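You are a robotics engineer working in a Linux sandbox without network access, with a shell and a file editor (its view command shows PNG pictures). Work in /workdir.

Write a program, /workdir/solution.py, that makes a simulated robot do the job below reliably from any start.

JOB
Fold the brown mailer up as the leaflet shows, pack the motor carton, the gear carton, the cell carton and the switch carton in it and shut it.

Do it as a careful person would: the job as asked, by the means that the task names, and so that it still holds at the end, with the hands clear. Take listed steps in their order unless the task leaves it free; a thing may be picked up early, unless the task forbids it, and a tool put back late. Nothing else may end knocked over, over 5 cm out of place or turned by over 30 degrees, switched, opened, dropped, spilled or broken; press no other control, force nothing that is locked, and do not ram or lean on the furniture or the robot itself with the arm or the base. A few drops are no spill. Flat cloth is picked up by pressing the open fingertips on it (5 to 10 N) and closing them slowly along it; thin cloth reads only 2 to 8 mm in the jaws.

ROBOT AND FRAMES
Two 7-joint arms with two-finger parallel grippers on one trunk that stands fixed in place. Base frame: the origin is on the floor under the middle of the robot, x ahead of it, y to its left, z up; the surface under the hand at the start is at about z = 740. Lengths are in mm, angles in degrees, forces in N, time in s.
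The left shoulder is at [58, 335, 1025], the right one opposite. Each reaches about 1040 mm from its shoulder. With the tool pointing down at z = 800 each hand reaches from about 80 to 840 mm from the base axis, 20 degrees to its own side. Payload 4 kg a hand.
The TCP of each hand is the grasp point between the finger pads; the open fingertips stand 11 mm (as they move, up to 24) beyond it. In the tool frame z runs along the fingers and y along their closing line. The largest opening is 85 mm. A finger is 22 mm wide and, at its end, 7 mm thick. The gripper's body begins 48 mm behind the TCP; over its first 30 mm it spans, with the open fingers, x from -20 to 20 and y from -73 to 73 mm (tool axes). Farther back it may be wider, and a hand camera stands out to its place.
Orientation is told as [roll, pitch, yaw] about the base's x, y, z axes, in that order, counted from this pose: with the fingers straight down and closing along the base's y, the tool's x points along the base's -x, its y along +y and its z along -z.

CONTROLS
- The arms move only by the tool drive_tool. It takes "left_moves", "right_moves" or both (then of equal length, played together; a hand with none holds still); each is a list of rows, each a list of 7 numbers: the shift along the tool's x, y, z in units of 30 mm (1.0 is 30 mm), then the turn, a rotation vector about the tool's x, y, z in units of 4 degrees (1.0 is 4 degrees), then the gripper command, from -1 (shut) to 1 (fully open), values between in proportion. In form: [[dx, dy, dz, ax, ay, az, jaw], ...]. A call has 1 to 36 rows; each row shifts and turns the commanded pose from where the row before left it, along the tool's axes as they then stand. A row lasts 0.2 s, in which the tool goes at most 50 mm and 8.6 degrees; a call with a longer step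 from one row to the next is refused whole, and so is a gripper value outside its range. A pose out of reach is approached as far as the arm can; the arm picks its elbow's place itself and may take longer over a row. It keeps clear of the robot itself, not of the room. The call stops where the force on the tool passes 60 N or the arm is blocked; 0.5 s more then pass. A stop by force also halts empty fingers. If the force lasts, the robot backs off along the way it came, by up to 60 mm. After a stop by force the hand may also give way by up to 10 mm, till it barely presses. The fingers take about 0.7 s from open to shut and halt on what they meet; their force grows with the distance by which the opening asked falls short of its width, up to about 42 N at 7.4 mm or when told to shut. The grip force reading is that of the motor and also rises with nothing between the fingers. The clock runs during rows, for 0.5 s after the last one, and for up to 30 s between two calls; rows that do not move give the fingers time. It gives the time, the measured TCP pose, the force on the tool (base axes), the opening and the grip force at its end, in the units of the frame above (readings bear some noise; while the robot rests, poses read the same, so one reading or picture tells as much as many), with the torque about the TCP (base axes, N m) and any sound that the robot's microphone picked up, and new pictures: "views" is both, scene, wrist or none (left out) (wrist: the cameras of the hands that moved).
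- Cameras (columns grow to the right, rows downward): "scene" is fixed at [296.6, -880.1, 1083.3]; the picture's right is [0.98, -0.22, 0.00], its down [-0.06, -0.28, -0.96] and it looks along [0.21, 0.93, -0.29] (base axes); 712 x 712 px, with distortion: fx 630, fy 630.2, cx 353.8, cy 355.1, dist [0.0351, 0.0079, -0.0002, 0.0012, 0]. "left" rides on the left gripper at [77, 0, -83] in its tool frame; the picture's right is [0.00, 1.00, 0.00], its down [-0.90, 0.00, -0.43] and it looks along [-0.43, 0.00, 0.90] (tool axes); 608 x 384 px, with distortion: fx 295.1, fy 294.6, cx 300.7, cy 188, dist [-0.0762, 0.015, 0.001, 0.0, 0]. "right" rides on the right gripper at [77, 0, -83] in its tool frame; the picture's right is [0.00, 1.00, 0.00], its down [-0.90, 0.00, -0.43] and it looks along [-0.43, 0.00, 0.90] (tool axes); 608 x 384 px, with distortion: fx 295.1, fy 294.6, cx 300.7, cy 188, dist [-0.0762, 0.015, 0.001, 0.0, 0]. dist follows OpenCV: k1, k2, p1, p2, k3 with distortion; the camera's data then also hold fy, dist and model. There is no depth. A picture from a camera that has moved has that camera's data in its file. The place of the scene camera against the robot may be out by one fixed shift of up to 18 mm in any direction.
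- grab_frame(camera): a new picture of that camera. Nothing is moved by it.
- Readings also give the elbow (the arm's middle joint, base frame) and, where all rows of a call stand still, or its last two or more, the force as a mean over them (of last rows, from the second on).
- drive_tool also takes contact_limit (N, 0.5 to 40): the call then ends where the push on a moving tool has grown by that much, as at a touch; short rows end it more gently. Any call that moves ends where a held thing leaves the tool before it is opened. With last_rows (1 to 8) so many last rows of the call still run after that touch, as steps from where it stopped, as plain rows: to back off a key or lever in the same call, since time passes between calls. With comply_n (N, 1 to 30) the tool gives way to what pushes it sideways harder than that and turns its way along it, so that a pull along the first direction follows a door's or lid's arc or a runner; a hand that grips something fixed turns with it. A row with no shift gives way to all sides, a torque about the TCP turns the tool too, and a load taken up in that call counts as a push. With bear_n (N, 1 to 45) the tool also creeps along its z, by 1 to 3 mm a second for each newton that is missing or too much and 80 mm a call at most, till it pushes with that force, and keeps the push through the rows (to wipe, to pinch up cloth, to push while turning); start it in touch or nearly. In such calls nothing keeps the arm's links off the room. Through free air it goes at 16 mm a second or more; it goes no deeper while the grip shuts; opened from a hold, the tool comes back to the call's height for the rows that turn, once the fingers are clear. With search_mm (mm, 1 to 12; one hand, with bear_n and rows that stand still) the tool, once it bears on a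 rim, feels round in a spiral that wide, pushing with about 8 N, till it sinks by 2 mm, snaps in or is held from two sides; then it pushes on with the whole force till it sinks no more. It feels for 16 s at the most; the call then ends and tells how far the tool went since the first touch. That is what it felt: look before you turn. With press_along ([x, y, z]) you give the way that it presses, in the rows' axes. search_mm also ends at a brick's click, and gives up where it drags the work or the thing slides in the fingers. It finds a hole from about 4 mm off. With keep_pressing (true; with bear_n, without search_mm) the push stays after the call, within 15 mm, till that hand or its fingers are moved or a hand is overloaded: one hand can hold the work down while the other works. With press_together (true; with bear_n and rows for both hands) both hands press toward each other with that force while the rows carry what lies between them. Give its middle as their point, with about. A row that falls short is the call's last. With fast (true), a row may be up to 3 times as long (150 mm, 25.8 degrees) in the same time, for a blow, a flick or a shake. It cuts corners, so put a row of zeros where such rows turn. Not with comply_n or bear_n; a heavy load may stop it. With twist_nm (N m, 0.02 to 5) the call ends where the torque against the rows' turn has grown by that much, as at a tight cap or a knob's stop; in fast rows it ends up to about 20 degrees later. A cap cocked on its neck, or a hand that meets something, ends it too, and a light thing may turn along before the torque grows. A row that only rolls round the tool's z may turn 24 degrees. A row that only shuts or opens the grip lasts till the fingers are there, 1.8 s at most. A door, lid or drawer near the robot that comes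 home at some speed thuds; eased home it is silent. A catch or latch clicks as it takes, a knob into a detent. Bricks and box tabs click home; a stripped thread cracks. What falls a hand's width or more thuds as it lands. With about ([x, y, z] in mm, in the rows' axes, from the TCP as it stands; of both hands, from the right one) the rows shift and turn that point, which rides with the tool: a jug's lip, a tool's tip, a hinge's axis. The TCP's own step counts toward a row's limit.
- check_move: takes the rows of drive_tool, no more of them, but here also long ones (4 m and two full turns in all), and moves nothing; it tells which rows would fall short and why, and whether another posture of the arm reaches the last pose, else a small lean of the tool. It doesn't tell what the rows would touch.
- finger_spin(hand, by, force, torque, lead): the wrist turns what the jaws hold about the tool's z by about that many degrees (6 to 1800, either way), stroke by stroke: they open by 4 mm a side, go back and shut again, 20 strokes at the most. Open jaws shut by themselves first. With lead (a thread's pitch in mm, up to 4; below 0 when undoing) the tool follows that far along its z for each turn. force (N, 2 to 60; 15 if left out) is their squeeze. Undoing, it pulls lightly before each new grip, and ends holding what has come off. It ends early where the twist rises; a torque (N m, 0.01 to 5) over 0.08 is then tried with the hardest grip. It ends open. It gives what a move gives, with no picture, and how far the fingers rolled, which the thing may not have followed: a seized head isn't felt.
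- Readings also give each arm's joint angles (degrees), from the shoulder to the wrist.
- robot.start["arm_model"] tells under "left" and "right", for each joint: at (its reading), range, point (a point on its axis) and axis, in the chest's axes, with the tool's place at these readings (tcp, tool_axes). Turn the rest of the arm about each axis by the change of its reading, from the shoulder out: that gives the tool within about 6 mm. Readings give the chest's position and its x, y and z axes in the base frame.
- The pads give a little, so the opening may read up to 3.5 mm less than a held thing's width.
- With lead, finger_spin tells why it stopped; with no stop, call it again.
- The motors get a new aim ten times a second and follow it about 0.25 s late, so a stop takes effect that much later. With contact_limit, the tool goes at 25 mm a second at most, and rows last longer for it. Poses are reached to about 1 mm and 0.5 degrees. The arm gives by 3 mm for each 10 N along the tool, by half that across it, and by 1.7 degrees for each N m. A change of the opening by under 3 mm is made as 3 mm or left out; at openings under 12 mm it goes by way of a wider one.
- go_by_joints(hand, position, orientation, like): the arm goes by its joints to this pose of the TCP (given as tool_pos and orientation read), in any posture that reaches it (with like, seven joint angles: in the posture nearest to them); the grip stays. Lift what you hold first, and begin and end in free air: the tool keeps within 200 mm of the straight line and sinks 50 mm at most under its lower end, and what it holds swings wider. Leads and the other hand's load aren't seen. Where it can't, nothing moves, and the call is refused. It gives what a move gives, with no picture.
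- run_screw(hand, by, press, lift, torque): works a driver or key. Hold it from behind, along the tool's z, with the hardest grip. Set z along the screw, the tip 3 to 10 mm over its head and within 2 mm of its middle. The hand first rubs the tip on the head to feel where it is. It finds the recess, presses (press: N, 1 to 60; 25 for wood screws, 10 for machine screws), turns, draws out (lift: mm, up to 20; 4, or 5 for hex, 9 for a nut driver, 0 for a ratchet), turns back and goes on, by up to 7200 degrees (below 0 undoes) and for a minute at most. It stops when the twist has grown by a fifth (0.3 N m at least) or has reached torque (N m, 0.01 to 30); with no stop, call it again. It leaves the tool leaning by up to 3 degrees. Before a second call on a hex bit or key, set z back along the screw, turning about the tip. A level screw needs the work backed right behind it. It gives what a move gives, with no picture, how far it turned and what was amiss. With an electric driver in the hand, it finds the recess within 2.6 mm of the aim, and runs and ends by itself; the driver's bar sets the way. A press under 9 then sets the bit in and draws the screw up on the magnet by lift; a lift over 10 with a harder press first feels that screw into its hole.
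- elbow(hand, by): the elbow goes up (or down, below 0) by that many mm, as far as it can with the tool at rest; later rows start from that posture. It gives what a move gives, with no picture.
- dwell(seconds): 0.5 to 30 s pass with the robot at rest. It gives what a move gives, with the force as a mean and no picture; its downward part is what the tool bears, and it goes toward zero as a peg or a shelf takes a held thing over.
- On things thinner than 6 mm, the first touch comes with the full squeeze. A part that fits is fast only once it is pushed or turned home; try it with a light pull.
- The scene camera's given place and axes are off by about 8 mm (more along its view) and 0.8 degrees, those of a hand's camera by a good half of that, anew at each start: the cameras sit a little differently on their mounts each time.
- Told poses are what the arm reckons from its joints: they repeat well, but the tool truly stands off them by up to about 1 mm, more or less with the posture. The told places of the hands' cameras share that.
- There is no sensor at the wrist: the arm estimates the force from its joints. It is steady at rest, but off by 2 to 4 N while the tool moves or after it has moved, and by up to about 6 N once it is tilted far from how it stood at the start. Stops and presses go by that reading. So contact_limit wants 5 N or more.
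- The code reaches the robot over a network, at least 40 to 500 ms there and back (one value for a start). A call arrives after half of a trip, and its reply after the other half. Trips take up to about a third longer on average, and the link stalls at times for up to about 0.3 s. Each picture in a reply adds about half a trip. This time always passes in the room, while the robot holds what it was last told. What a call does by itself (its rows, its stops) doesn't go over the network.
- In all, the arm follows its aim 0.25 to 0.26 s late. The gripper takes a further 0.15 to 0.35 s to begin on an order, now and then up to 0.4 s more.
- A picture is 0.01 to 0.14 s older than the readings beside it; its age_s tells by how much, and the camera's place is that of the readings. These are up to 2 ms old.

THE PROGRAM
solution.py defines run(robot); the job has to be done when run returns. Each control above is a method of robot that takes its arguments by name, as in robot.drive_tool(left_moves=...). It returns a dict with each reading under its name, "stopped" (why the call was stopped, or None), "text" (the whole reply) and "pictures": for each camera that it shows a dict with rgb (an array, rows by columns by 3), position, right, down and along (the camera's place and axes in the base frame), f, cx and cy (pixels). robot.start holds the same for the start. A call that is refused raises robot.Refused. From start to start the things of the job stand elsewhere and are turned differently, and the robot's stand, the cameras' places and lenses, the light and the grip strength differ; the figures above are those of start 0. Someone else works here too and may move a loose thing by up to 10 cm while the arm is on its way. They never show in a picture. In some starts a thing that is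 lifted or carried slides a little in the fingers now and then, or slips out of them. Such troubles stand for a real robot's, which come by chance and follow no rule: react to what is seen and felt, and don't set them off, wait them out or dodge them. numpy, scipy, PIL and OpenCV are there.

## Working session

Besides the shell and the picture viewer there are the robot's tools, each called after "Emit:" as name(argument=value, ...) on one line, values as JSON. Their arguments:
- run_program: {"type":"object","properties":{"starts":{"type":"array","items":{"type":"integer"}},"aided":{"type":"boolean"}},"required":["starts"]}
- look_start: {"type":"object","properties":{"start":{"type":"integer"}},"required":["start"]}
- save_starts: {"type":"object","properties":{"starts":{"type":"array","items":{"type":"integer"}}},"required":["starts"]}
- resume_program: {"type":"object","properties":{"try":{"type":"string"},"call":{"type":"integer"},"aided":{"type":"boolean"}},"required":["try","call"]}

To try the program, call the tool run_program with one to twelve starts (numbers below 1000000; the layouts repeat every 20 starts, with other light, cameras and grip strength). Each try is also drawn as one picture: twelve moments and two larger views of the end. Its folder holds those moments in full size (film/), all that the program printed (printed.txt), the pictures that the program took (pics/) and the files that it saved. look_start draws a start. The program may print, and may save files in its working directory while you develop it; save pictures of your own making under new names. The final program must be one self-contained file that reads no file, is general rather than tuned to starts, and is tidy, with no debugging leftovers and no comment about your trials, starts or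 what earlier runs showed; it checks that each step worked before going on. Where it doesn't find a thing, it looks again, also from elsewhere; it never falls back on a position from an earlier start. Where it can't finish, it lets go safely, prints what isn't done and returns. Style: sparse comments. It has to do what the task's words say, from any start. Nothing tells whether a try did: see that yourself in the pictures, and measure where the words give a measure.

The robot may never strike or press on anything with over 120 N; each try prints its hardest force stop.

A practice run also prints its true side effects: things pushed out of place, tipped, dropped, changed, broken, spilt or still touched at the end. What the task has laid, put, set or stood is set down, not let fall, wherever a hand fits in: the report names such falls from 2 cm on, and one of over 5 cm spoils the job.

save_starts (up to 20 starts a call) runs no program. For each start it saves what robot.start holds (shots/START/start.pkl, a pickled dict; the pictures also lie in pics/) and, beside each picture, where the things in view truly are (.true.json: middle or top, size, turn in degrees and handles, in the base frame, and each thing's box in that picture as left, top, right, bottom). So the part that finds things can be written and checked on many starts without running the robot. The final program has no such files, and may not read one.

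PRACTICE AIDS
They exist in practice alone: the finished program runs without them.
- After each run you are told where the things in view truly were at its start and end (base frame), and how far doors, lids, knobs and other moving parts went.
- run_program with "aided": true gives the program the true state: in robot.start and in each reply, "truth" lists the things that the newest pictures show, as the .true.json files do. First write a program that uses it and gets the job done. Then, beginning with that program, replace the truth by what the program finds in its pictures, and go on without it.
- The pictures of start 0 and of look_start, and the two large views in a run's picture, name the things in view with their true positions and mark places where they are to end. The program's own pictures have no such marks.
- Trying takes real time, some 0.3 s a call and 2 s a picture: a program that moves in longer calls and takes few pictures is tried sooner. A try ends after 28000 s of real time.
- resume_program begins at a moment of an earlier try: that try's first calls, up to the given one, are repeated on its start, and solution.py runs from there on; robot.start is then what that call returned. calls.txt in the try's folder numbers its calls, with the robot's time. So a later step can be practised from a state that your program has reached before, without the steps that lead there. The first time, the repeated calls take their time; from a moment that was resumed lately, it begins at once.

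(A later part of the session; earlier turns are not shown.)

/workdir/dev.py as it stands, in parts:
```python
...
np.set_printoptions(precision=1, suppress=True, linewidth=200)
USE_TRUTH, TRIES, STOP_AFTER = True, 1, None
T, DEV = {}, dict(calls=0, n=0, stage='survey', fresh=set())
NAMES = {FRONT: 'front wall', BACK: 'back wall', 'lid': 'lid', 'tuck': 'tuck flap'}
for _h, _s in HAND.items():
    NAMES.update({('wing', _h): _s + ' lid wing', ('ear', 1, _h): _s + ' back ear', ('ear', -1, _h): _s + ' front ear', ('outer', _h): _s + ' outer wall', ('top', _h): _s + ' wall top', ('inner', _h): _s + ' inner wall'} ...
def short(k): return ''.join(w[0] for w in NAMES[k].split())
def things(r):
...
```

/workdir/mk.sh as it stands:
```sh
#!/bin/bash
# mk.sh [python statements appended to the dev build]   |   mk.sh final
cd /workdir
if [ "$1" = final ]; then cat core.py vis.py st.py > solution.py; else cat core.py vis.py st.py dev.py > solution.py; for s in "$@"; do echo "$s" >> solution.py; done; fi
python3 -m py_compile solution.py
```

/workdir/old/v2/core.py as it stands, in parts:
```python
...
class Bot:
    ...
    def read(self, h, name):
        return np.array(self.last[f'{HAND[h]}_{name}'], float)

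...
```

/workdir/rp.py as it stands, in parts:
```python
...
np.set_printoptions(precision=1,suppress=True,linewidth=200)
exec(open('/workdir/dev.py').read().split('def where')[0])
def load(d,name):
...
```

Emit:
resume_program(try="034_start34", call=90, aided=true)

```text
start 34: the program ran to its end; ended at 904 s after 219 calls; force stops 0; side effects: none; picture: runs/042_start34/film.png
truly, at the start (base frame, mm): brown mailer middle [558.0, -33.0, 741.0], turned -95.0 degrees; motor carton middle [634.0, 253.0, 755.0], turned -105.0 degrees; brown mailer inside top [562.0, -33.0, 743.0], turned -95.0 degrees; gear carton middle [632.0, -413.0, 754.0], turned -84.0 degrees; cell carton middle [544.0, -423.0, 753.0], turned -88.0 degrees; switch carton middle [720.0, 237.0, 753.0], turned -101.0 degrees; brown mailer left inner wall middle [573.0, 148.0, 741.0], turned to 0.0 degrees (shut 90.0, open 0.0); brown mailer left wall top middle [571.0, 116.0, 741.0], turned to 0.0 degrees (shut 90.0, open 0.0); brown mailer left front ear middle [483.0, 84.0, 741.0], turned to -0.0 degrees (shut 90.0, open 0.0); brown mailer left outer wall middle [568.0, 84.0, 741.0], turned to -0.0 degrees (shut 90.0, open 0.0); brown mailer right inner wall middle [543.0, -214.0, 741.0], turned to 0.0 degrees (shut 90.0, open 0.0); brown mailer right wall top middle [545.0, -182.0, 741.0], turned to 0.0 degrees (shut 90.0, open 0.0); brown mailer left back ear middle [651.0, 70.0, 741.0], turned to 0.0 degrees (shut 90.0, open 0.0); brown mailer right front ear middle [465.0, -135.0, 741.0], turned to -0.0 degrees (shut 90.0, open 0.0); brown mailer right outer wall middle [548.0, -150.0, 741.0], turned to -0.0 degrees (shut 90.0, open 0.0); white kit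 tray middle [677.0, 245.0, 745.0], turned -101.0 degrees
truly, at the end (base frame, mm): brown mailer middle [492.0, -52.0, 741.0], turned -83.0 degrees; brown mailer right wall top middle [502.0, -137.0, 800.0], turned to 86.0 degrees (shut 90.0, open 0.0); white kit tray middle [588.0, -418.0, 745.0], turned -84.0 degrees; brown mailer left wall top middle [482.0, 32.0, 800.0], turned to 86.6 degrees (shut 90.0, open 0.0); brown mailer right outer wall middle [502.0, -140.0, 771.0], turned to 89.5 degrees (shut 90.0, open 0.0); brown mailer right lid wing middle [501.0, -129.0, 777.0], turned to 88.9 degrees (shut 90.0, open 0.0); brown mailer right inner wall middle [501.0, -133.0, 771.0], turned to 93.3 degrees (shut 90.0, open 0.0); brown mailer left outer wall middle [482.0, 36.0, 771.0], turned to 89.5 degrees (shut 90.0, open 0.0); brown mailer left lid wing middle [483.0, 25.0, 777.0], turned to 88.9 degrees (shut 90.0, open 0.0); white kit tray middle [677.0, 245.0, 745.0], turned -101.0 degrees; brown mailer lid middle [492.0, -52.0, 798.0], turned to 90.3 degrees (shut 90.0, open 0.0); brown mailer tuck flap middle [439.0, -59.0, 771.0], turned to 89.2 degrees (shut 90.0, open 0.0); brown mailer front wall middle [436.0, -59.0, 770.0], turned to 89.3 degrees (shut 90.0, open 0.0); brown mailer back wall middle [548.0, -46.0, 771.0], turned to 91.1 degrees (shut 90.0, open 0.0); red lead middle [753.0, 400.0, 743.0]
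truly, parts that move: brown mailer left inner wall turns from 90 (shut) to 0 (open) degrees: 0 at the start, 0 to 99.5 on the way, 92.6 at the end; brown mailer left wall top turns from 90 (shut) to 0 (open) degrees: 0 at the start, 0 to 98.6 on the way, 86.6 at the end; brown mailer left front ear turns from 90 (shut) to 0 (open) degrees: -0 at the start, -0 to 91.7 on the way, 89.5 at the end; brown mailer left outer wall turns from 90 (shut) to 0 (open) degrees: -0 at the start, -0 to 90.4 on the way, 89.5 at the end; brown mailer right inner wall turns from 90 (shut) to 0 (open) degrees: 0 at the start, 0 to 100.6 on the way, 93.3 at the end; brown mailer right wall top turns from 90 (shut) to 0 (open) degrees: 0 at the start, 0 to 98.9 on the way, 86 at the end; brown mailer left back ear turns from 90 (shut) to 0 (open) degrees: 0 at the start, 0 to 91.6 on the way, 89.5 at the end; brown mailer right front ear turns from 90 (shut) to 0 (open) degrees: -0 at the start, -0 to 89.9 on the way, 89.5 at the end
#4 lock_first1 call 90 t 268.6
  p01 before roll fw=91 bw=89 lbe=90 lfe=90 low=39 [503.0, -49.0, 742.0] -86.0  r w63.4 F[-1  1  0] l w2.6 F[ 0 -2 -1]
  SOUND 114 roll:748 ['heard: click, click']
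  v501 503 -48 -85.0 ag 0.99 err [ 0.9 -1.1] 0.0 tilt 0 l=-1/-1 lbe=69/84 lfe=75 low=36 fw=91 bw=88 rbe=84 rfe=85 row=89/90 rwt=84/86 riw=94/94
#5 lock_second-1 call 126 t 384.0
  p02 before roll fw=91 bw=89 rbe=90 row=90 rwt=86 riw=94 lbe=84 lfe=86 [502.0, -48.0, 742.0] -85.0  r w9.6 F[-1 -1  2] l w0.0 F[ 2 -1  1]
  SOUND 138 roll:748 ['heard: click, click']
  v503 504 -49 -84.7 ag 0.96 err [ 1.9 -1.1] 0.3 tilt 0 l=-2/-1 lbe=84/90 lfe=85 low=89/90 lwt=85/87 liw=94/93
#6 packmotor call 150 t 477.6
  v505 motor [635. 251.] mf 0.2 [ 0.6 -1.5] 0
  v506 motor [635. 252.] mf 0.1 [ 1.1 -0.5] 0
  v508 504 -48 -84.9 ag 0.98 err [ 1.8 -0.2] 0.1 tilt 0 l=-2
  v511 504 -49 -84.7 ag 0.98 err [ 1.8 -0.8] 0.3 tilt 0 l=-1/-1
   motor [-54.  22.  14.] -175
#7 packgear call 177 t 529.6
  v513 gear [ 634. -415.] mf 0.3 [ 2.3 -1.7] 1
  v514 gear [ 635. -415.] mf 0.2 [ 2.8 -2.3] 0
  v516 504 -49 -84.7 ag 0.97 err [ 1.6 -1.4] 0.3 tilt 0 l=-2/-1
  v519 504 -49 -84.7 ag 0.97 err [ 2.1 -0.8] 0.3 tilt 0 l=-1/-1
   motor [-54.  22.  14.] -175 gear [53. 21. 13.] 5
#8 packcell call 204 t 581.6
  v521 cell [ 544. -425.] mf 0.3 [ 0.3 -2.3] 0
  v522 cell [ 544. -426.] mf 0.2 [-0.1 -2.9] 0
  v524 504 -49 -84.6 ag 0.97 err [ 2.4 -1.1] 0.4 tilt 0 l=-1/-1
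   (truth used)
  STOP 220 pack:832 stopped in row 2 (right hand): the force on the tool changed by as much as was a
  v527 504 -49 -84.7 ag 0.97 err [ 2.1 -0.8] 0.3 tilt 0 l=-1/-1
   motor [-54.  22.  14.] -175 gear [53. 21. 13.] 5 cell [ -1. -30.  12.] 95
#9 packswitch call 229 t 634.1
  v529 switch [721. 235.] mf 0.2 [ 1.1 -2.1] 1
  v530 switch [721. 236.] mf 0.2 [ 1.3 -1.2] 1
  v532 504 -48 -84.9 ag 0.98 err [ 2.  -0.3] 0.1 tilt 0 l=-2
  v535 504 -49 -84.7 ag 0.98 err [ 2.  -0.9] 0.3 tilt 0 l=-1/-1
   motor [-54.  22.  14.] -175 gear [53. 21. 13.] 5 cell [ -1. -30.  12.] 95 switch [-2. 22. 12.] -175
#10 crease_flaps call 254 t 683.1
  v537 506 -51 -83.3 ag 0.96 err [ 1.  -0.6] 0.7 tilt 0 l=0/-0 tf=34/36 rlw=61/61 llw=59/59
#11 wings_in call 278 t 773.9
  v539 495 -53 -83.0 ag 0.89 err [-1.1 -1. ] -0.0 tilt 0 tf=33/36 l=49/47 rlw=89/88 llw=86/88
#12 tuck_in call 292 t 824.8
  v541 492 -53 -83.2 ag 0.95 err [-0.2 -1.3] -0.2 tilt 0 rlw=88/89 llw=87/89 l=78/90 tf=92
end t 903.9 calls 309 clicks 4
```

View /workdir/runs/042_start34/film.png

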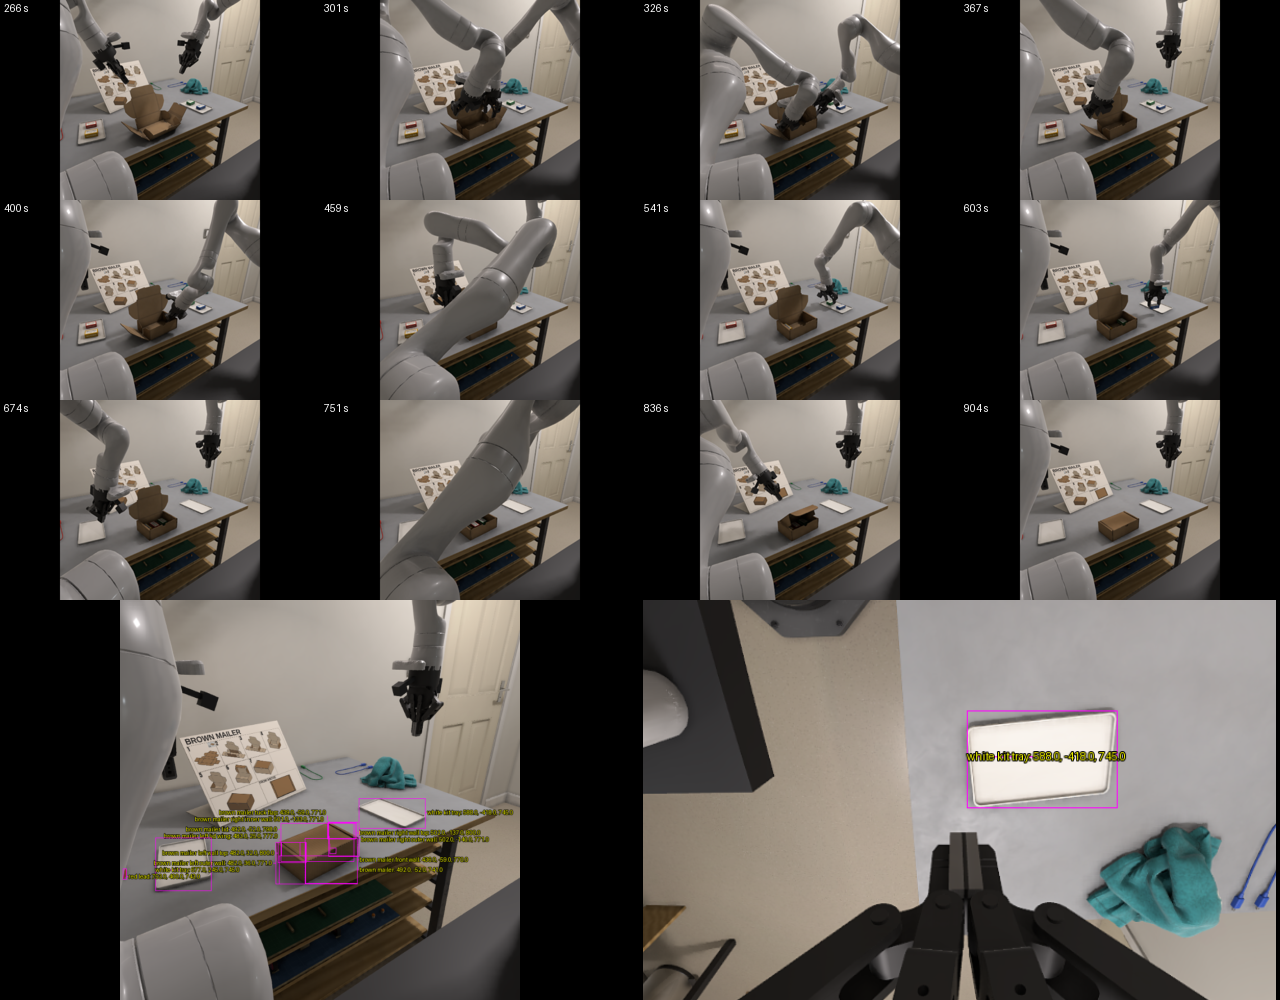

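```bash
cd /workdir; ./mk.sh
```

```text
(no output)
```

```bash
cd /workdir && python3 - <<'EOF'
s=open('dev.py').read()
s=s.replace("USE_TRUTH, TRIES, STOP_AFTER = True, 1, None\n","""USE_TRUTH, TRIES, STOP_AFTER = True, 1, None
_print = print
def print(*a):
    with open('dev.txt', 'a') as f: _print(*a, file=f)
    if not str(a[0]).startswith((' ', '#')) or str(a[0]).startswith('  p'): _print(*a)
""")
open('dev.py','w').write(s)
s=open('rp.py').read()
s=s.replace("exec(open('/workdir/dev.py').read().split('def where')[0])","exec(open('/workdir/dev.py').read().split('def where')[0]); print=_print")
open('rp.py','w').write(s)
EOF
./mk.sh "USE_TRUTH = False"; tail -3 solution.py
```

```text
    finally:
        print('end t', DEV['b'].last['clock'], 'calls', DEV['calls'], 'clicks', DEV['b'].clicks); pickle.dump(DEV['log'], open('log.pkl', 'wb'))
USE_TRUTH = False
```

Emit:
run_program(starts=[41,42,43,44,45,46,48,49], aided=true)

```text
start 41: the program ran to its end; ended at 353 s after 132 calls; force stops 0; side effects: none; picture: runs/043_start41/film.png
truly, at the start (base frame, mm): brown mailer middle [527.0, -27.0, 741.0], turned -115.0 degrees; motor carton middle [521.0, 388.0, 755.0], turned -96.0 degrees; brown mailer inside top [531.0, -28.0, 743.0], turned -115.0 degrees; gear carton middle [513.0, -403.0, 754.0], turned 161.0 degrees; cell carton middle [542.0, -320.0, 753.0], turned 156.0 degrees; switch carton middle [609.0, 385.0, 753.0], turned -92.0 degrees; brown mailer left front ear middle [497.0, 109.0, 741.0], turned to -0.0 degrees (shut 90.0, open 0.0); brown mailer left inner wall middle [604.0, 138.0, 741.0], turned to 0.0 degrees (shut 90.0, open 0.0); brown mailer left wall top middle [591.0, 109.0, 741.0], turned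 to 0.0 degrees (shut 90.0, open 0.0); brown mailer left outer wall middle [577.0, 80.0, 741.0], turned to -0.0 degrees (shut 90.0, open 0.0); brown mailer front wall middle [450.0, 10.0, 741.0], turned to 0.0 degrees (shut 90.0, open 0.0); brown mailer left back ear middle [650.0, 37.0, 741.0], turned to 0.0 degrees (shut 90.0, open 0.0); brown mailer right wall top middle [464.0, -162.0, 741.0], turned to 0.0 degrees (shut 90.0, open 0.0); brown mailer right outer wall middle [477.0, -133.0, 741.0], turned to -0.0 degrees (shut 90.0, open 0.0); brown mailer right inner wall middle [450.0, -191.0, 741.0], turned to 0.0 degrees (shut 90.0, open 0.0); brown mailer right front ear middle [404.0, -90.0, 741.0], turned to -0.0 degrees (shut 90.0, open 0.0)
truly, at the end (base frame, mm): brown mailer middle [496.0, 34.0, 741.0], turned -88.0 degrees; motor carton middle [521.0, 388.0, 755.0], turned -96.0 degrees; brown mailer inside top [500.0, 34.0, 743.0], turned -88.0 degrees; gear carton middle [513.0, -403.0, 754.0], turned 161.0 degrees; cell carton middle [542.0, -320.0, 753.0], turned 156.0 degrees; switch carton middle [609.0, 385.0, 753.0], turned -92.0 degrees; brown mailer left inner wall middle [491.0, 194.0, 801.0], turned to 1.1 degrees (shut 90.0, open 0.0); brown mailer left lid wing middle [572.0, 135.0, 853.0], turned to 0.5 degrees (shut 90.0, open 0.0); brown mailer right lid wing middle [579.0, -62.0, 853.0], turned to -1.4 degrees (shut 90.0, open 0.0); brown mailer left wall top middle [491.0, 170.0, 780.0], turned to 1.0 degrees (shut 90.0, open 0.0); brown mailer right wall top middle [499.0, -93.0, 788.0], turned to 42.4 degrees (shut 90.0, open 0.0); white kit tray middle [528.0, -361.0, 745.0], turned 161.0 degrees; brown mailer right inner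 wall middle [499.0, -67.0, 803.0], turned to 65.3 degrees (shut 90.0, open 0.0); white kit tray middle [565.0, 387.0, 745.0], turned -92.0 degrees; brown mailer tuck flap middle [593.0, 37.0, 930.0], turned to 0.1 degrees (shut 90.0, open 0.0); brown mailer left front ear middle [444.0, 124.0, 777.0], turned to 74.5 degrees (shut 90.0, open 0.0)
truly, parts that move: brown mailer left front ear turns from 90 (shut) to 0 (open) degrees: -0 at the start, -0 to 144.2 on the way, 74.5 at the end; brown mailer left inner wall turns from 90 (shut) to 0 (open) degrees: 0 at the start, 0 to 7.5 on the way, 1.1 at the end; brown mailer left wall top turns from 90 (shut) to 0 (open) degrees: 0 at the start, 0 to 10.3 on the way, 1 at the end; brown mailer left outer wall turns from 90 (shut) to 0 (open) degrees: -0 at the start, -0 to 93.5 on the way, 38.9 at the end; brown mailer front wall turns from 90 (shut) to 0 (open) degrees: 0 at the start, -20.5 to 107.5 on the way, 60.8 at the end; brown mailer left back ear turns from 90 (shut) to 0 (open) degrees: 0 at the start, 0 to 132.9 on the way, 71.9 at the end; brown mailer right wall top turns from 90 (shut) to 0 (open) degrees: 0 at the start, 0 to 77.6 on the way, 42.4 at the end; brown mailer right outer wall turns from 90 (shut) to 0 (open) degrees: -0 at the start, -2.7 to 93.1 on the way, 47.8 at the end
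Not done: locking a side
end t 353.5 calls 132 clicks 0

start 42: the program ran to its end; ended at 424 s after 133 calls; force stops 0; side effects: none; picture: runs/043_start42/film.png
truly, at the start (base frame, mm): brown mailer middle [507.0, 44.0, 741.0], turned -103.0 degrees; motor carton middle [556.0, 366.0, 755.0], turned 18.0 degrees; brown mailer inside top [511.0, 43.0, 743.0], turned -103.0 degrees; gear carton middle [490.0, -301.0, 754.0], turned 19.0 degrees; cell carton middle [519.0, -384.0, 753.0], turned 15.0 degrees; switch carton middle [522.0, 447.0, 753.0], turned 23.0 degrees; brown mailer right inner wall middle [465.0, -133.0, 741.0], turned to 0.0 degrees (shut 90.0, open 0.0); brown mailer right wall top middle [472.0, -102.0, 741.0], turned to 0.0 degrees (shut 90.0, open 0.0); white kit tray middle [539.0, 406.0, 745.0], turned 23.0 degrees; brown mailer right back ear middle [564.0, -83.0, 741.0], turned to 0.0 degrees (shut 90.0, open 0.0); brown mailer right outer wall middle [480.0, -71.0, 741.0], turned to -0.0 degrees (shut 90.0, open 0.0); brown mailer left inner wall middle [548.0, 220.0, 741.0], turned to 0.0 degrees (shut 90.0, open 0.0); white kit tray middle [504.0, -343.0, 745.0], turned 19.0 degrees; brown mailer left wall top middle [541.0, 190.0, 741.0], turned to 0.0 degrees (shut 90.0, open 0.0); brown mailer right lid wing middle [650.0, -91.0, 741.0], turned to 0.0 degrees (shut 90.0, open 0.0); brown mailer right front ear middle [400.0, -44.0, 741.0], turned to -0.0 degrees (shut 90.0, open 0.0)
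truly, at the end (base frame, mm): brown mailer middle [498.0, 31.0, 741.0], turned -89.0 degrees; brown mailer inside top [502.0, 31.0, 743.0], turned -89.0 degrees; gear carton middle [490.0, -301.0, 754.0], turned 19.0 degrees; cell carton middle [519.0, -384.0, 753.0], turned 15.0 degrees; switch carton middle [522.0, 447.0, 753.0], turned 23.0 degrees; brown mailer left inner wall middle [496.0, 191.0, 801.0], turned to 1.1 degrees (shut 90.0, open 0.0); brown mailer left lid wing middle [577.0, 130.0, 853.0], turned to 0.4 degrees (shut 90.0, open 0.0); brown mailer right lid wing middle [579.0, -66.0, 853.0], turned to -1.4 degrees (shut 90.0, open 0.0); white kit tray middle [504.0, -343.0, 745.0], turned 19.0 degrees; brown mailer right wall top middle [499.0, -95.0, 789.0], turned to 40.8 degrees (shut 90.0, open 0.0); brown mailer left wall top middle [497.0, 167.0, 780.0], turned to 1.0 degrees (shut 90.0, open 0.0); white kit tray middle [539.0, 406.0, 745.0], turned 23.0 degrees; brown mailer right inner wall middle [499.0, -69.0, 802.0], turned to 69.3 degrees (shut 90.0, open 0.0); brown mailer tuck flap middle [595.0, 32.0, 930.0], turned to 0.2 degrees (shut 90.0, open 0.0); brown mailer left front ear middle [449.0, 122.0, 777.0], turned to 76.2 degrees (shut 90.0, open 0.0); brown mailer right front ear middle [450.0, -60.0, 777.0], turned to 76.3 degrees (shut 90.0, open 0.0)
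truly, parts that move: brown mailer right inner wall turns from 90 (shut) to 0 (open) degrees: 0 at the start, 0 to 117.2 on the way, 69.3 at the end; brown mailer right wall top turns from 90 (shut) to 0 (open) degrees: 0 at the start, 0 to 73 on the way, 40.8 at the end; brown mailer right back ear turns from 90 (shut) to 0 (open) degrees: 0 at the start, -1.3 to 133.2 on the way, 87 at the end; brown mailer right outer wall turns from 90 (shut) to 0 (open) degrees: -0 at the start, -2.5 to 93.3 on the way, 48.9 at the end; brown mailer left inner wall turns from 90 (shut) to 0 (open) degrees: 0 at the start, 0 to 6.8 on the way, 1.1 at the end; brown mailer left wall top turns from 90 (shut) to 0 (open) degrees: 0 at the start, 0 to 9.2 on the way, 1 at the end; brown mailer right lid wing turns from 90 (shut) to 0 (open) degrees: 0 at the start, -2.3 to 0.3 on the way, -1.4 at the end; brown mailer right front ear turns from 90 (shut) to 0 (open) degrees: -0 at the start, -0 to 143.7 on the way, 76.3 at the end
Not done: locking a side
end t 424.1 calls 133 clicks 0

start 43: the program ran to its end; ended at 809 s after 302 calls; force stops 0; side effects: none; picture: runs/043_start43/film.png
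truly, at the start (base frame, mm): brown mailer middle [568.0, -25.0, 741.0], turned -25.0 degrees; motor carton middle [491.0, 312.0, 755.0], turned -16.0 degrees; brown mailer inside top [569.0, -22.0, 743.0], turned -25.0 degrees; gear carton middle [565.0, -429.0, 754.0], turned -136.0 degrees; cell carton middle [504.0, -365.0, 753.0], turned -140.0 degrees; switch carton middle [509.0, 398.0, 753.0], turned -11.0 degrees; brown mailer left lid wing middle [551.0, 171.0, 741.0], turned to 0.0 degrees (shut 90.0, open 0.0); brown mailer left back ear middle [504.0, 97.0, 741.0], turned to 0.0 degrees (shut 90.0, open 0.0); brown mailer lid middle [640.0, 128.0, 741.0], turned to -0.0 degrees (shut 90.0, open 0.0); brown mailer back wall middle [604.0, 52.0, 741.0], turned to -0.0 degrees (shut 90.0, open 0.0); brown mailer left outer wall middle [461.0, 25.0, 741.0], turned to -0.0 degrees (shut 90.0, open 0.0); brown mailer left wall top middle [432.0, 38.0, 741.0], turned to 0.0 degrees (shut 90.0, open 0.0); brown mailer tuck flap middle [674.0, 201.0, 741.0], turned to -0.0 degrees (shut 90.0, open 0.0); brown mailer left inner wall middle [403.0, 52.0, 741.0], turned to 0.0 degrees (shut 90.0, open 0.0); white kit tray middle [500.0, 355.0, 745.0], turned -12.0 degrees; brown mailer front wall middle [531.0, -102.0, 741.0], turned to 0.0 degrees (shut 90.0, open 0.0)
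truly, at the end (base frame, mm): white kit tray middle [500.0, 355.0, 745.0], turned -12.0 degrees; white kit tray middle [535.0, -397.0, 745.0], turned -136.0 degrees; brown mailer left wall top middle [482.0, 66.0, 800.0], turned to 87.4 degrees (shut 90.0, open 0.0); brown mailer right wall top middle [494.0, -104.0, 800.0], turned to 89.3 degrees (shut 90.0, open 0.0); brown mailer left outer wall middle [482.0, 69.0, 771.0], turned to 89.5 degrees (shut 90.0, open 0.0); brown mailer left lid wing middle [483.0, 58.0, 777.0], turned to 88.9 degrees (shut 90.0, open 0.0); brown mailer left inner wall middle [482.0, 62.0, 771.0], turned to 91.9 degrees (shut 90.0, open 0.0); brown mailer right outer wall middle [495.0, -108.0, 771.0], turned to 89.5 degrees (shut 90.0, open 0.0); brown mailer right lid wing middle [494.0, -97.0, 777.0], turned to 88.9 degrees (shut 90.0, open 0.0); brown mailer right inner wall middle [494.0, -101.0, 771.0], turned to 90.0 degrees (shut 90.0, open 0.0); brown mailer lid middle [489.0, -19.0, 798.0], turned to 90.3 degrees (shut 90.0, open 0.0); brown mailer back wall middle [544.0, -15.0, 771.0], turned to 91.0 degrees (shut 90.0, open 0.0); brown mailer tuck flap middle [435.0, -23.0, 772.0], turned to 89.3 degrees (shut 90.0, open 0.0); brown mailer front wall middle [432.0, -24.0, 770.0], turned to 89.4 degrees (shut 90.0, open 0.0); red lead middle [703.0, 450.0, 743.0]
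truly, parts that move: brown mailer left lid wing turns from 90 (shut) to 0 (open) degrees: 0 at the start, -0.1 to 120 on the way, 88.9 at the end; brown mailer left back ear turns from 90 (shut) to 0 (open) degrees: 0 at the start, 0 to 130.5 on the way, 89.5 at the end; brown mailer lid turns from 90 (shut) to 0 (open) degrees: -0 at the start, -8.4 to 90.3 on the way, 90.3 at the end; brown mailer back wall turns from 90 (shut) to 0 (open) degrees: -0 at the start, -0.1 to 138.9 on the way, 91 at the end; brown mailer left outer wall turns from 90 (shut) to 0 (open) degrees: -0 at the start, -1.9 to 93.2 on the way, 89.5 at the end; brown mailer left wall top turns from 90 (shut) to 0 (open) degrees: 0 at the start, -0.1 to 99.1 on the way, 87.4 at the end; brown mailer tuck flap turns from 90 (shut) to 0 (open) degrees: -0 at the start, -0.4 to 104.7 on the way, 89.3 at the end; brown mailer left inner wall turns from 90 (shut) to 0 (open) degrees: 0 at the start, -0.1 to 100.8 on the way, 91.9 at the end
Not done: shutting the lid
end t 809.3 calls 302 clicks 4

start 44: the program ran to its end; ended at 792 s after 303 calls; force stops 0; side effects: none; picture: runs/043_start44/film.png
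truly, at the start (base frame, mm): brown mailer middle [422.0, 76.0, 741.0], turned -144.0 degrees; motor carton middle [466.0, 429.0, 755.0], turned 90.0 degrees; brown mailer inside top [424.0, 73.0, 743.0], turned -144.0 degrees; gear carton middle [349.0, -292.0, 754.0], turned 30.0 degrees; cell carton middle [393.0, -368.0, 753.0], turned 26.0 degrees; switch carton middle [379.0, 423.0, 753.0], turned 95.0 degrees; white kit tray middle [422.0, 426.0, 745.0], turned 94.0 degrees; brown mailer left front ear middle [462.0, 208.0, 741.0], turned to -0.0 degrees (shut 90.0, open 0.0); brown mailer left inner wall middle [569.0, 182.0, 741.0], turned to 0.0 degrees (shut 90.0, open 0.0); brown mailer left wall top middle [543.0, 164.0, 741.0], turned to 0.0 degrees (shut 90.0, open 0.0); red lead middle [553.0, 550.0, 743.0]; brown mailer left outer wall middle [517.0, 145.0, 741.0], turned to -0.0 degrees (shut 90.0, open 0.0); brown mailer right lid wing middle [442.0, -120.0, 741.0], turned to 0.0 degrees (shut 90.0, open 0.0); red plug middle [663.0, 524.0, 746.0], turned -90.0 degrees; brown mailer right back ear middle [382.0, -57.0, 741.0], turned to 0.0 degrees (shut 90.0, open 0.0); brown mailer lid middle [521.0, -62.0, 741.0], turned to -0.0 degrees (shut 90.0, open 0.0)
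truly, at the end (base frame, mm): brown mailer middle [482.0, 77.0, 741.0], turned -90.0 degrees; white kit tray middle [422.0, 426.0, 745.0], turned 94.0 degrees; brown mailer left wall top middle [482.0, 162.0, 800.0], turned to 87.8 degrees (shut 90.0, open 0.0); white kit tray middle [371.0, -330.0, 745.0], turned 30.0 degrees; brown mailer right wall top middle [483.0, -8.0, 800.0], turned to 80.1 degrees (shut 90.0, open 0.0); brown mailer left outer wall middle [482.0, 166.0, 771.0], turned to 89.5 degrees (shut 90.0, open 0.0); brown mailer left lid wing middle [482.0, 155.0, 777.0], turned to 88.9 degrees (shut 90.0, open 0.0); brown mailer right outer wall middle [483.0, -11.0, 771.0], turned to 89.6 degrees (shut 90.0, open 0.0); brown mailer left inner wall middle [482.0, 159.0, 771.0], turned to 91.4 degrees (shut 90.0, open 0.0); red lead middle [553.0, 550.0, 743.0]; brown mailer right lid wing middle [483.0, 0.0, 777.0], turned to 88.9 degrees (shut 90.0, open 0.0); brown mailer right inner wall middle [483.0, -4.0, 772.0], turned to 99.0 degrees (shut 90.0, open 0.0); red plug middle [663.0, 524.0, 746.0], turned -90.0 degrees; brown mailer lid middle [483.0, 77.0, 798.0], turned to 90.5 degrees (shut 90.0, open 0.0); teal club t-shirt middle [620.0, -481.0, 772.0], its own corners (two of the hem, then the upper outer ends) [[615.0, -402.0, 741.0], [623.0, -474.0, 741.0], [521.0, -530.0, 741.0], [696.0, -426.0, 741.0]], the middle of its top edge [597.0, -565.0, 745.0], 20% lying open; red plug middle [662.0, 576.0, 746.0], turned -90.0 degrees
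truly, parts that move: brown mailer left front ear turns from 90 (shut) to 0 (open) degrees: -0 at the start, -0 to 143.4 on the way, 89.5 at the end; brown mailer left inner wall turns from 90 (shut) to 0 (open) degrees: 0 at the start, 0 to 100.7 on the way, 91.4 at the end; brown mailer left wall top turns from 90 (shut) to 0 (open) degrees: 0 at the start, 0 to 99.2 on the way, 87.8 at the end; brown mailer left outer wall turns from 90 (shut) to 0 (open) degrees: -0 at the start, -2.7 to 93.1 on the way, 89.5 at the end; brown mailer right lid wing turns from 90 (shut) to 0 (open) degrees: 0 at the start, -2.1 to 118.9 on the way, 88.9 at the end; brown mailer right back ear turns from 90 (shut) to 0 (open) degrees: 0 at the start, -0.1 to 130.4 on the way, 89.5 at the end; brown mailer lid turns from 90 (shut) to 0 (open) degrees: -0 at the start, -9.9 to 90.5 on the way, 90.5 at the end; brown mailer front wall turns from 90 (shut) to 0 (open) degrees: 0 at the start, -21.9 to 107.4 on the way, 89.2 at the end
Not done: shutting the lid
end t 792.1 calls 303 clicks 4

start 45: the program ran to its end; ended at 799 s after 307 calls; force stops 0; side effects: none; picture: runs/043_start45/film.png
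truly, at the start (base frame, mm): brown mailer middle [549.0, 6.0, 741.0], turned -104.0 degrees; motor carton middle [475.0, 258.0, 755.0], turned -32.0 degrees; brown mailer inside top [553.0, 5.0, 743.0], turned -104.0 degrees; gear carton middle [486.0, -451.0, 754.0], turned 117.0 degrees; cell carton middle [565.0, -412.0, 753.0], turned 112.0 degrees; switch carton middle [516.0, 336.0, 753.0], turned -27.0 degrees; brown mailer right inner wall middle [504.0, -169.0, 741.0], turned to 0.0 degrees (shut 90.0, open 0.0); brown mailer right wall top middle [512.0, -139.0, 741.0], turned to 0.0 degrees (shut 90.0, open 0.0); brown mailer left front ear middle [495.0, 134.0, 741.0], turned to -0.0 degrees (shut 90.0, open 0.0); brown mailer right outer wall middle [520.0, -107.0, 741.0], turned to -0.0 degrees (shut 90.0, open 0.0); white kit tray middle [525.0, -432.0, 745.0], turned 117.0 degrees; brown mailer right front ear middle [440.0, -79.0, 741.0], turned to -0.0 degrees (shut 90.0, open 0.0); brown mailer right back ear middle [603.0, -121.0, 741.0], turned to 0.0 degrees (shut 90.0, open 0.0); brown mailer front wall middle [467.0, 28.0, 741.0], turned to 0.0 degrees (shut 90.0, open 0.0); brown mailer left outer wall middle [578.0, 120.0, 741.0], turned to -0.0 degrees (shut 90.0, open 0.0); white kit tray middle [495.0, 297.0, 745.0], turned -27.0 degrees
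truly, at the end (base frame, mm): brown mailer middle [489.0, -48.0, 741.0], turned -86.0 degrees; white kit tray middle [495.0, 297.0, 745.0], turned -27.0 degrees; white kit tray middle [525.0, -432.0, 745.0], turned 117.0 degrees; brown mailer right wall top middle [496.0, -133.0, 800.0], turned to 87.5 degrees (shut 90.0, open 0.0); brown mailer left wall top middle [483.0, 37.0, 800.0], turned to 83.3 degrees (shut 90.0, open 0.0); brown mailer right outer wall middle [496.0, -136.0, 771.0], turned to 89.5 degrees (shut 90.0, open 0.0); brown mailer right lid wing middle [495.0, -125.0, 777.0], turned to 88.9 degrees (shut 90.0, open 0.0); brown mailer left outer wall middle [483.0, 40.0, 771.0], turned to 89.6 degrees (shut 90.0, open 0.0); brown mailer right inner wall middle [496.0, -129.0, 771.0], turned to 91.8 degrees (shut 90.0, open 0.0); brown mailer left lid wing middle [483.0, 29.0, 777.0], turned to 88.9 degrees (shut 90.0, open 0.0); brown mailer left inner wall middle [483.0, 33.0, 772.0], turned to 95.9 degrees (shut 90.0, open 0.0); brown mailer lid middle [490.0, -48.0, 798.0], turned to 90.0 degrees (shut 90.0, open 0.0); brown mailer tuck flap middle [436.0, -52.0, 772.0], turned to 89.6 degrees (shut 90.0, open 0.0); brown mailer front wall middle [433.0, -53.0, 770.0], turned to 89.3 degrees (shut 90.0, open 0.0); brown mailer back wall middle [545.0, -44.0, 771.0], turned to 91.1 degrees (shut 90.0, open 0.0); red lead middle [703.0, 450.0, 743.0]
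truly, parts that move: brown mailer right inner wall turns from 90 (shut) to 0 (open) degrees: 0 at the start, 0 to 102.4 on the way, 91.8 at the end; brown mailer right wall top turns from 90 (shut) to 0 (open) degrees: 0 at the start, 0 to 98.6 on the way, 87.5 at the end; brown mailer left front ear turns from 90 (shut) to 0 (open) degrees: -0 at the start, -0 to 144.4 on the way, 89.5 at the end; brown mailer right outer wall turns from 90 (shut) to 0 (open) degrees: -0 at the start, -2.4 to 93.2 on the way, 89.5 at the end; brown mailer right front ear turns from 90 (shut) to 0 (open) degrees: -0 at the start, -0 to 143.2 on the way, 89.5 at the end; brown mailer right back ear turns from 90 (shut) to 0 (open) degrees: 0 at the start, -1.4 to 132.8 on the way, 89.5 at the end; brown mailer front wall turns from 90 (shut) to 0 (open) degrees: 0 at the start, -22.3 to 106.9 on the way, 89.3 at the end; brown mailer left outer wall turns from 90 (shut) to 0 (open) degrees: -0 at the start, -0 to 93.1 on the way, 89.6 at the end
Not done: shutting the lid
end t 798.8 calls 307 clicks 4

start 46: the program ran to its end; ended at 115 s after 41 calls; force stops 0; side effects: none; picture: runs/043_start46/film.png
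truly, at the start (base frame, mm): brown mailer middle [524.0, 138.0, 741.0], turned -70.0 degrees; motor carton middle [552.0, 405.0, 755.0], turned -47.0 degrees; brown mailer inside top [528.0, 139.0, 743.0], turned -70.0 degrees; gear carton middle [529.0, -212.0, 754.0], turned -19.0 degrees; cell carton middle [501.0, -295.0, 753.0], turned -23.0 degrees; switch carton middle [612.0, 469.0, 753.0], turned -43.0 degrees; brown mailer right front ear middle [483.0, 6.0, 741.0], turned to -0.0 degrees (shut 90.0, open 0.0); brown mailer left inner wall middle [460.0, 308.0, 741.0], turned to 0.0 degrees (shut 90.0, open 0.0); brown mailer left wall top middle [471.0, 278.0, 741.0], turned to 0.0 degrees (shut 90.0, open 0.0); brown mailer front wall middle [444.0, 108.0, 741.0], turned to 0.0 degrees (shut 90.0, open 0.0); brown mailer left outer wall middle [483.0, 248.0, 741.0], turned to -0.0 degrees (shut 90.0, open 0.0); white kit tray middle [582.0, 437.0, 745.0], turned -43.0 degrees; brown mailer left back ear middle [564.0, 270.0, 741.0], turned to 0.0 degrees (shut 90.0, open 0.0); brown mailer right outer wall middle [565.0, 28.0, 741.0], turned to -0.0 degrees (shut 90.0, open 0.0); brown mailer right wall top middle [576.0, -2.0, 741.0], turned to 0.0 degrees (shut 90.0, open 0.0); brown mailer right inner wall middle [587.0, -32.0, 741.0], turned to 0.0 degrees (shut 90.0, open 0.0)
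truly, at the end (base frame, mm): brown mailer middle [445.0, 71.0, 741.0], turned -113.0 degrees; motor carton middle [552.0, 405.0, 755.0], turned -47.0 degrees; brown mailer inside top [449.0, 69.0, 743.0], turned -113.0 degrees; gear carton middle [529.0, -212.0, 754.0], turned -19.0 degrees; cell carton middle [501.0, -295.0, 753.0], turned -23.0 degrees; switch carton middle [612.0, 469.0, 753.0], turned -43.0 degrees; brown mailer right lid wing middle [549.0, -80.0, 800.0], turned to 0.2 degrees (shut 90.0, open 0.0); white kit tray middle [515.0, -254.0, 745.0], turned -19.0 degrees; white kit tray middle [582.0, 437.0, 745.0], turned -43.0 degrees; brown mailer right back ear middle [476.0, -62.0, 756.0], turned to 0.5 degrees (shut 90.0, open 0.0); brown mailer left inner wall middle [515.0, 238.0, 742.0], turned to -0.0 degrees (shut 90.0, open 0.0); brown mailer tuck flap middle [650.0, -15.0, 840.0], turned to 0.4 degrees (shut 90.0, open 0.0); brown mailer right inner wall middle [375.0, -97.0, 742.0], turned to 0.0 degrees (shut 90.0, open 0.0); brown mailer left front ear middle [411.0, 204.0, 750.0], turned to -0.0 degrees (shut 90.0, open 0.0); brown mailer left wall top middle [503.0, 209.0, 742.0], turned to -0.0 degrees (shut 90.0, open 0.0); brown mailer right wall top middle [387.0, -67.0, 742.0], turned to 0.0 degrees (shut 90.0, open 0.0)
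truly, parts that move: brown mailer right front ear turns from 90 (shut) to 0 (open) degrees: -0 at the start, -0 to -0 on the way, -0 at the end; brown mailer left inner wall turns from 90 (shut) to 0 (open) degrees: 0 at the start, 0 to 0 on the way, -0 at the end; brown mailer left wall top turns from 90 (shut) to 0 (open) degrees: 0 at the start, 0 to 0 on the way, -0 at the end; brown mailer front wall turns from 90 (shut) to 0 (open) degrees: 0 at the start, 0 to 35.3 on the way, 16.9 at the end; brown mailer left outer wall turns from 90 (shut) to 0 (open) degrees: -0 at the start, -0 to 1.3 on the way, 0.1 at the end; brown mailer left back ear turns from 90 (shut) to 0 (open) degrees: 0 at the start, 0 to 0.5 on the way, 0.5 at the end; brown mailer right outer wall turns from 90 (shut) to 0 (open) degrees: -0 at the start, -0 to 0.7 on the way, 0.1 at the end; brown mailer right wall top turns from 90 (shut) to 0 (open) degrees: 0 at the start, 0 to 0 on the way, 0 at the end
raising the front and back walls: a hand fell short of its way
Not done: raising the front and back walls
end t 114.9 calls 41 clicks 0

start 48: the program ran to its end; ended at 734 s after 293 calls; force stops 0; side effects: none; picture: runs/043_start48/film.png
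truly, at the start (base frame, mm): brown mailer middle [525.0, -144.0, 741.0], turned 19.0 degrees; motor carton middle [409.0, 338.0, 755.0], turned -159.0 degrees; brown mailer inside top [523.0, -141.0, 743.0], turned 19.0 degrees; gear carton middle [416.0, -402.0, 754.0], turned -15.0 degrees; cell carton middle [394.0, -487.0, 753.0], turned -19.0 degrees; switch carton middle [447.0, 259.0, 753.0], turned -154.0 degrees; brown mailer lid middle [471.0, 16.0, 741.0], turned to -0.0 degrees (shut 90.0, open 0.0); brown mailer tuck flap middle [445.0, 92.0, 741.0], turned to -0.0 degrees (shut 90.0, open 0.0); brown mailer left lid wing middle [377.0, -14.0, 741.0], turned to 0.0 degrees (shut 90.0, open 0.0); brown mailer right lid wing middle [564.0, 48.0, 741.0], turned to 0.0 degrees (shut 90.0, open 0.0); brown mailer back wall middle [497.0, -63.0, 741.0], turned to -0.0 degrees (shut 90.0, open 0.0); white kit tray middle [405.0, -445.0, 745.0], turned -15.0 degrees; brown mailer left back ear middle [394.0, -100.0, 741.0], turned to 0.0 degrees (shut 90.0, open 0.0); brown mailer right back ear middle [602.0, -30.0, 741.0], turned to 0.0 degrees (shut 90.0, open 0.0); teal club t-shirt middle [720.0, -631.0, 772.0], its own corners (two of the hem, then the upper outer ends) [[715.0, -552.0, 741.0], [723.0, -624.0, 741.0], [621.0, -680.0, 741.0], [796.0, -576.0, 741.0]], the middle of its top edge [697.0, -714.0, 745.0], 20% lying open; brown mailer left front ear middle [447.0, -259.0, 741.0], turned to -0.0 degrees (shut 90.0, open 0.0)
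truly, at the end (base frame, mm): brown mailer middle [497.0, -43.0, 741.0], turned -82.0 degrees; motor carton middle [507.0, 12.0, 754.0], turned 9.0 degrees; brown mailer inside top [501.0, -43.0, 743.0], turned -82.0 degrees; gear carton middle [529.0, -95.0, 753.0], turned -173.0 degrees; cell carton middle [471.0, -49.0, 752.0], turned 99.0 degrees; switch carton middle [519.0, -40.0, 752.0], turned 9.0 degrees; brown mailer left lid wing middle [523.0, 49.0, 856.0], turned to 58.6 degrees (shut 90.0, open 0.0); brown mailer right lid wing middle [547.0, -125.0, 856.0], turned to 61.2 degrees (shut 90.0, open 0.0); brown mailer tuck flap middle [540.0, -37.0, 930.0], turned to 34.3 degrees (shut 90.0, open 0.0); brown mailer left wall top middle [486.0, 41.0, 800.0], turned to 80.5 degrees (shut 90.0, open 0.0); brown mailer lid middle [554.0, -36.0, 854.0], turned to -0.6 degrees (shut 90.0, open 0.0); brown mailer right wall top middle [509.0, -128.0, 800.0], turned to 79.9 degrees (shut 90.0, open 0.0); brown mailer right back ear middle [540.0, -123.0, 769.0], turned to 89.5 degrees (shut 90.0, open 0.0); brown mailer left outer wall middle [485.0, 44.0, 771.0], turned to 89.6 degrees (shut 90.0, open 0.0); brown mailer left inner wall middle [486.0, 37.0, 772.0], turned to 98.7 degrees (shut 90.0, open 0.0); brown mailer right outer wall middle [510.0, -131.0, 771.0], turned to 89.6 degrees (shut 90.0, open 0.0)
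truly, parts that move: brown mailer lid turns from 90 (shut) to 0 (open) degrees: -0 at the start, -6.7 to 5.4 on the way, -0.6 at the end; brown mailer tuck flap turns from 90 (shut) to 0 (open) degrees: -0 at the start, -1.1 to 88.1 on the way, 34.3 at the end; brown mailer left lid wing turns from 90 (shut) to 0 (open) degrees: 0 at the start, -0.4 to 118.2 on the way, 58.6 at the end; brown mailer right lid wing turns from 90 (shut) to 0 (open) degrees: 0 at the start, -2.2 to 119.3 on the way, 61.2 at the end; brown mailer back wall turns from 90 (shut) to 0 (open) degrees: -0 at the start, -0 to 138.7 on the way, 90.1 at the end; brown mailer left back ear turns from 90 (shut) to 0 (open) degrees: 0 at the start, 0 to 130.7 on the way, 89.5 at the end; brown mailer right back ear turns from 90 (shut) to 0 (open) degrees: 0 at the start, -1.2 to 129.3 on the way, 89.5 at the end; brown mailer left front ear turns from 90 (shut) to 0 (open) degrees: -0 at the start, -0 to 143.5 on the way, 89.5 at the end
putting the wings in: a hand fell short of its way
Not done: a hand fell short of its way
end t 733.8 calls 293 clicks 4

start 49: the program ran to its end; ended at 845 s after 302 calls; force stops 0; side effects: none; picture: runs/043_start49/film.png
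truly, at the start (base frame, mm): brown mailer middle [423.0, 130.0, 741.0], turned -59.0 degrees; motor carton middle [327.0, 412.0, 755.0], turned 23.0 degrees; brown mailer inside top [427.0, 132.0, 743.0], turned -59.0 degrees; gear carton middle [441.0, -254.0, 754.0], turned -15.0 degrees; cell carton middle [418.0, -339.0, 753.0], turned -20.0 degrees; switch carton middle [287.0, 490.0, 753.0], turned 27.0 degrees; brown mailer right inner wall middle [518.0, -25.0, 741.0], turned to 0.0 degrees (shut 90.0, open 0.0); brown mailer right wall top middle [501.0, 2.0, 741.0], turned to 0.0 degrees (shut 90.0, open 0.0); brown mailer left lid wing middle [518.0, 303.0, 741.0], turned to 0.0 degrees (shut 90.0, open 0.0); brown mailer right outer wall middle [484.0, 30.0, 741.0], turned to -0.0 degrees (shut 90.0, open 0.0); brown mailer right front ear middle [408.0, -7.0, 741.0], turned to -0.0 degrees (shut 90.0, open 0.0); brown mailer left back ear middle [439.0, 268.0, 741.0], turned to 0.0 degrees (shut 90.0, open 0.0); brown mailer lid middle [568.0, 218.0, 741.0], turned to -0.0 degrees (shut 90.0, open 0.0); white kit tray middle [430.0, -297.0, 745.0], turned -16.0 degrees; brown mailer tuck flap middle [637.0, 260.0, 741.0], turned to -0.0 degrees (shut 90.0, open 0.0); brown mailer right back ear middle [552.0, 80.0, 741.0], turned to 0.0 degrees (shut 90.0, open 0.0)
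truly, at the end (base frame, mm): white kit tray middle [430.0, -297.0, 745.0], turned -16.0 degrees; brown mailer left wall top middle [487.0, 168.0, 800.0], turned to 89.7 degrees (shut 90.0, open 0.0); brown mailer right wall top middle [484.0, -3.0, 800.0], turned to 87.4 degrees (shut 90.0, open 0.0); brown mailer left outer wall middle [487.0, 171.0, 771.0], turned to 89.5 degrees (shut 90.0, open 0.0); brown mailer left lid wing middle [487.0, 160.0, 777.0], turned to 88.9 degrees (shut 90.0, open 0.0); white kit tray middle [307.0, 451.0, 745.0], turned 27.0 degrees; brown mailer left inner wall middle [487.0, 164.0, 771.0], turned to 89.5 degrees (shut 90.0, open 0.0); brown mailer right outer wall middle [484.0, -6.0, 771.0], turned to 89.5 degrees (shut 90.0, open 0.0); brown mailer right lid wing middle [484.0, 5.0, 777.0], turned to 88.9 degrees (shut 90.0, open 0.0); brown mailer right inner wall middle [484.0, 1.0, 771.0], turned to 91.9 degrees (shut 90.0, open 0.0); teal club t-shirt middle [619.0, -431.0, 772.0], its own corners (two of the hem, then the upper outer ends) [[615.0, -352.0, 741.0], [623.0, -424.0, 741.0], [521.0, -480.0, 741.0], [696.0, -376.0, 741.0]], the middle of its top edge [597.0, -515.0, 745.0], 20% lying open; red lead middle [554.0, 600.0, 743.0]; brown mailer lid middle [486.0, 82.0, 799.0], turned to 89.7 degrees (shut 90.0, open 0.0); brown mailer tuck flap middle [432.0, 83.0, 772.0], turned to 89.8 degrees (shut 90.0, open 0.0); brown mailer front wall middle [429.0, 83.0, 770.0], turned to 89.3 degrees (shut 90.0, open 0.0); brown mailer back wall middle [542.0, 82.0, 771.0], turned to 91.1 degrees (shut 90.0, open 0.0)
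truly, parts that move: brown mailer right inner wall turns from 90 (shut) to 0 (open) degrees: 0 at the start, 0 to 100.7 on the way, 91.9 at the end; brown mailer right wall top turns from 90 (shut) to 0 (open) degrees: 0 at the start, 0 to 99.1 on the way, 87.4 at the end; brown mailer left lid wing turns from 90 (shut) to 0 (open) degrees: 0 at the start, 0 to 120.6 on the way, 88.9 at the end; brown mailer right outer wall turns from 90 (shut) to 0 (open) degrees: -0 at the start, -2.5 to 93.4 on the way, 89.5 at the end; brown mailer right front ear turns from 90 (shut) to 0 (open) degrees: -0 at the start, -0 to 144.9 on the way, 89.5 at the end; brown mailer left back ear turns from 90 (shut) to 0 (open) degrees: 0 at the start, 0 to 128.2 on the way, 89.5 at the end; brown mailer lid turns from 90 (shut) to 0 (open) degrees: -0 at the start, -8.6 to 89.7 on the way, 89.7 at the end; brown mailer tuck flap turns from 90 (shut) to 0 (open) degrees: -0 at the start, -0.1 to 104.7 on the way, 89.8 at the end
Not done: shutting the lid
end t 844.8 calls 302 clicks 4
```

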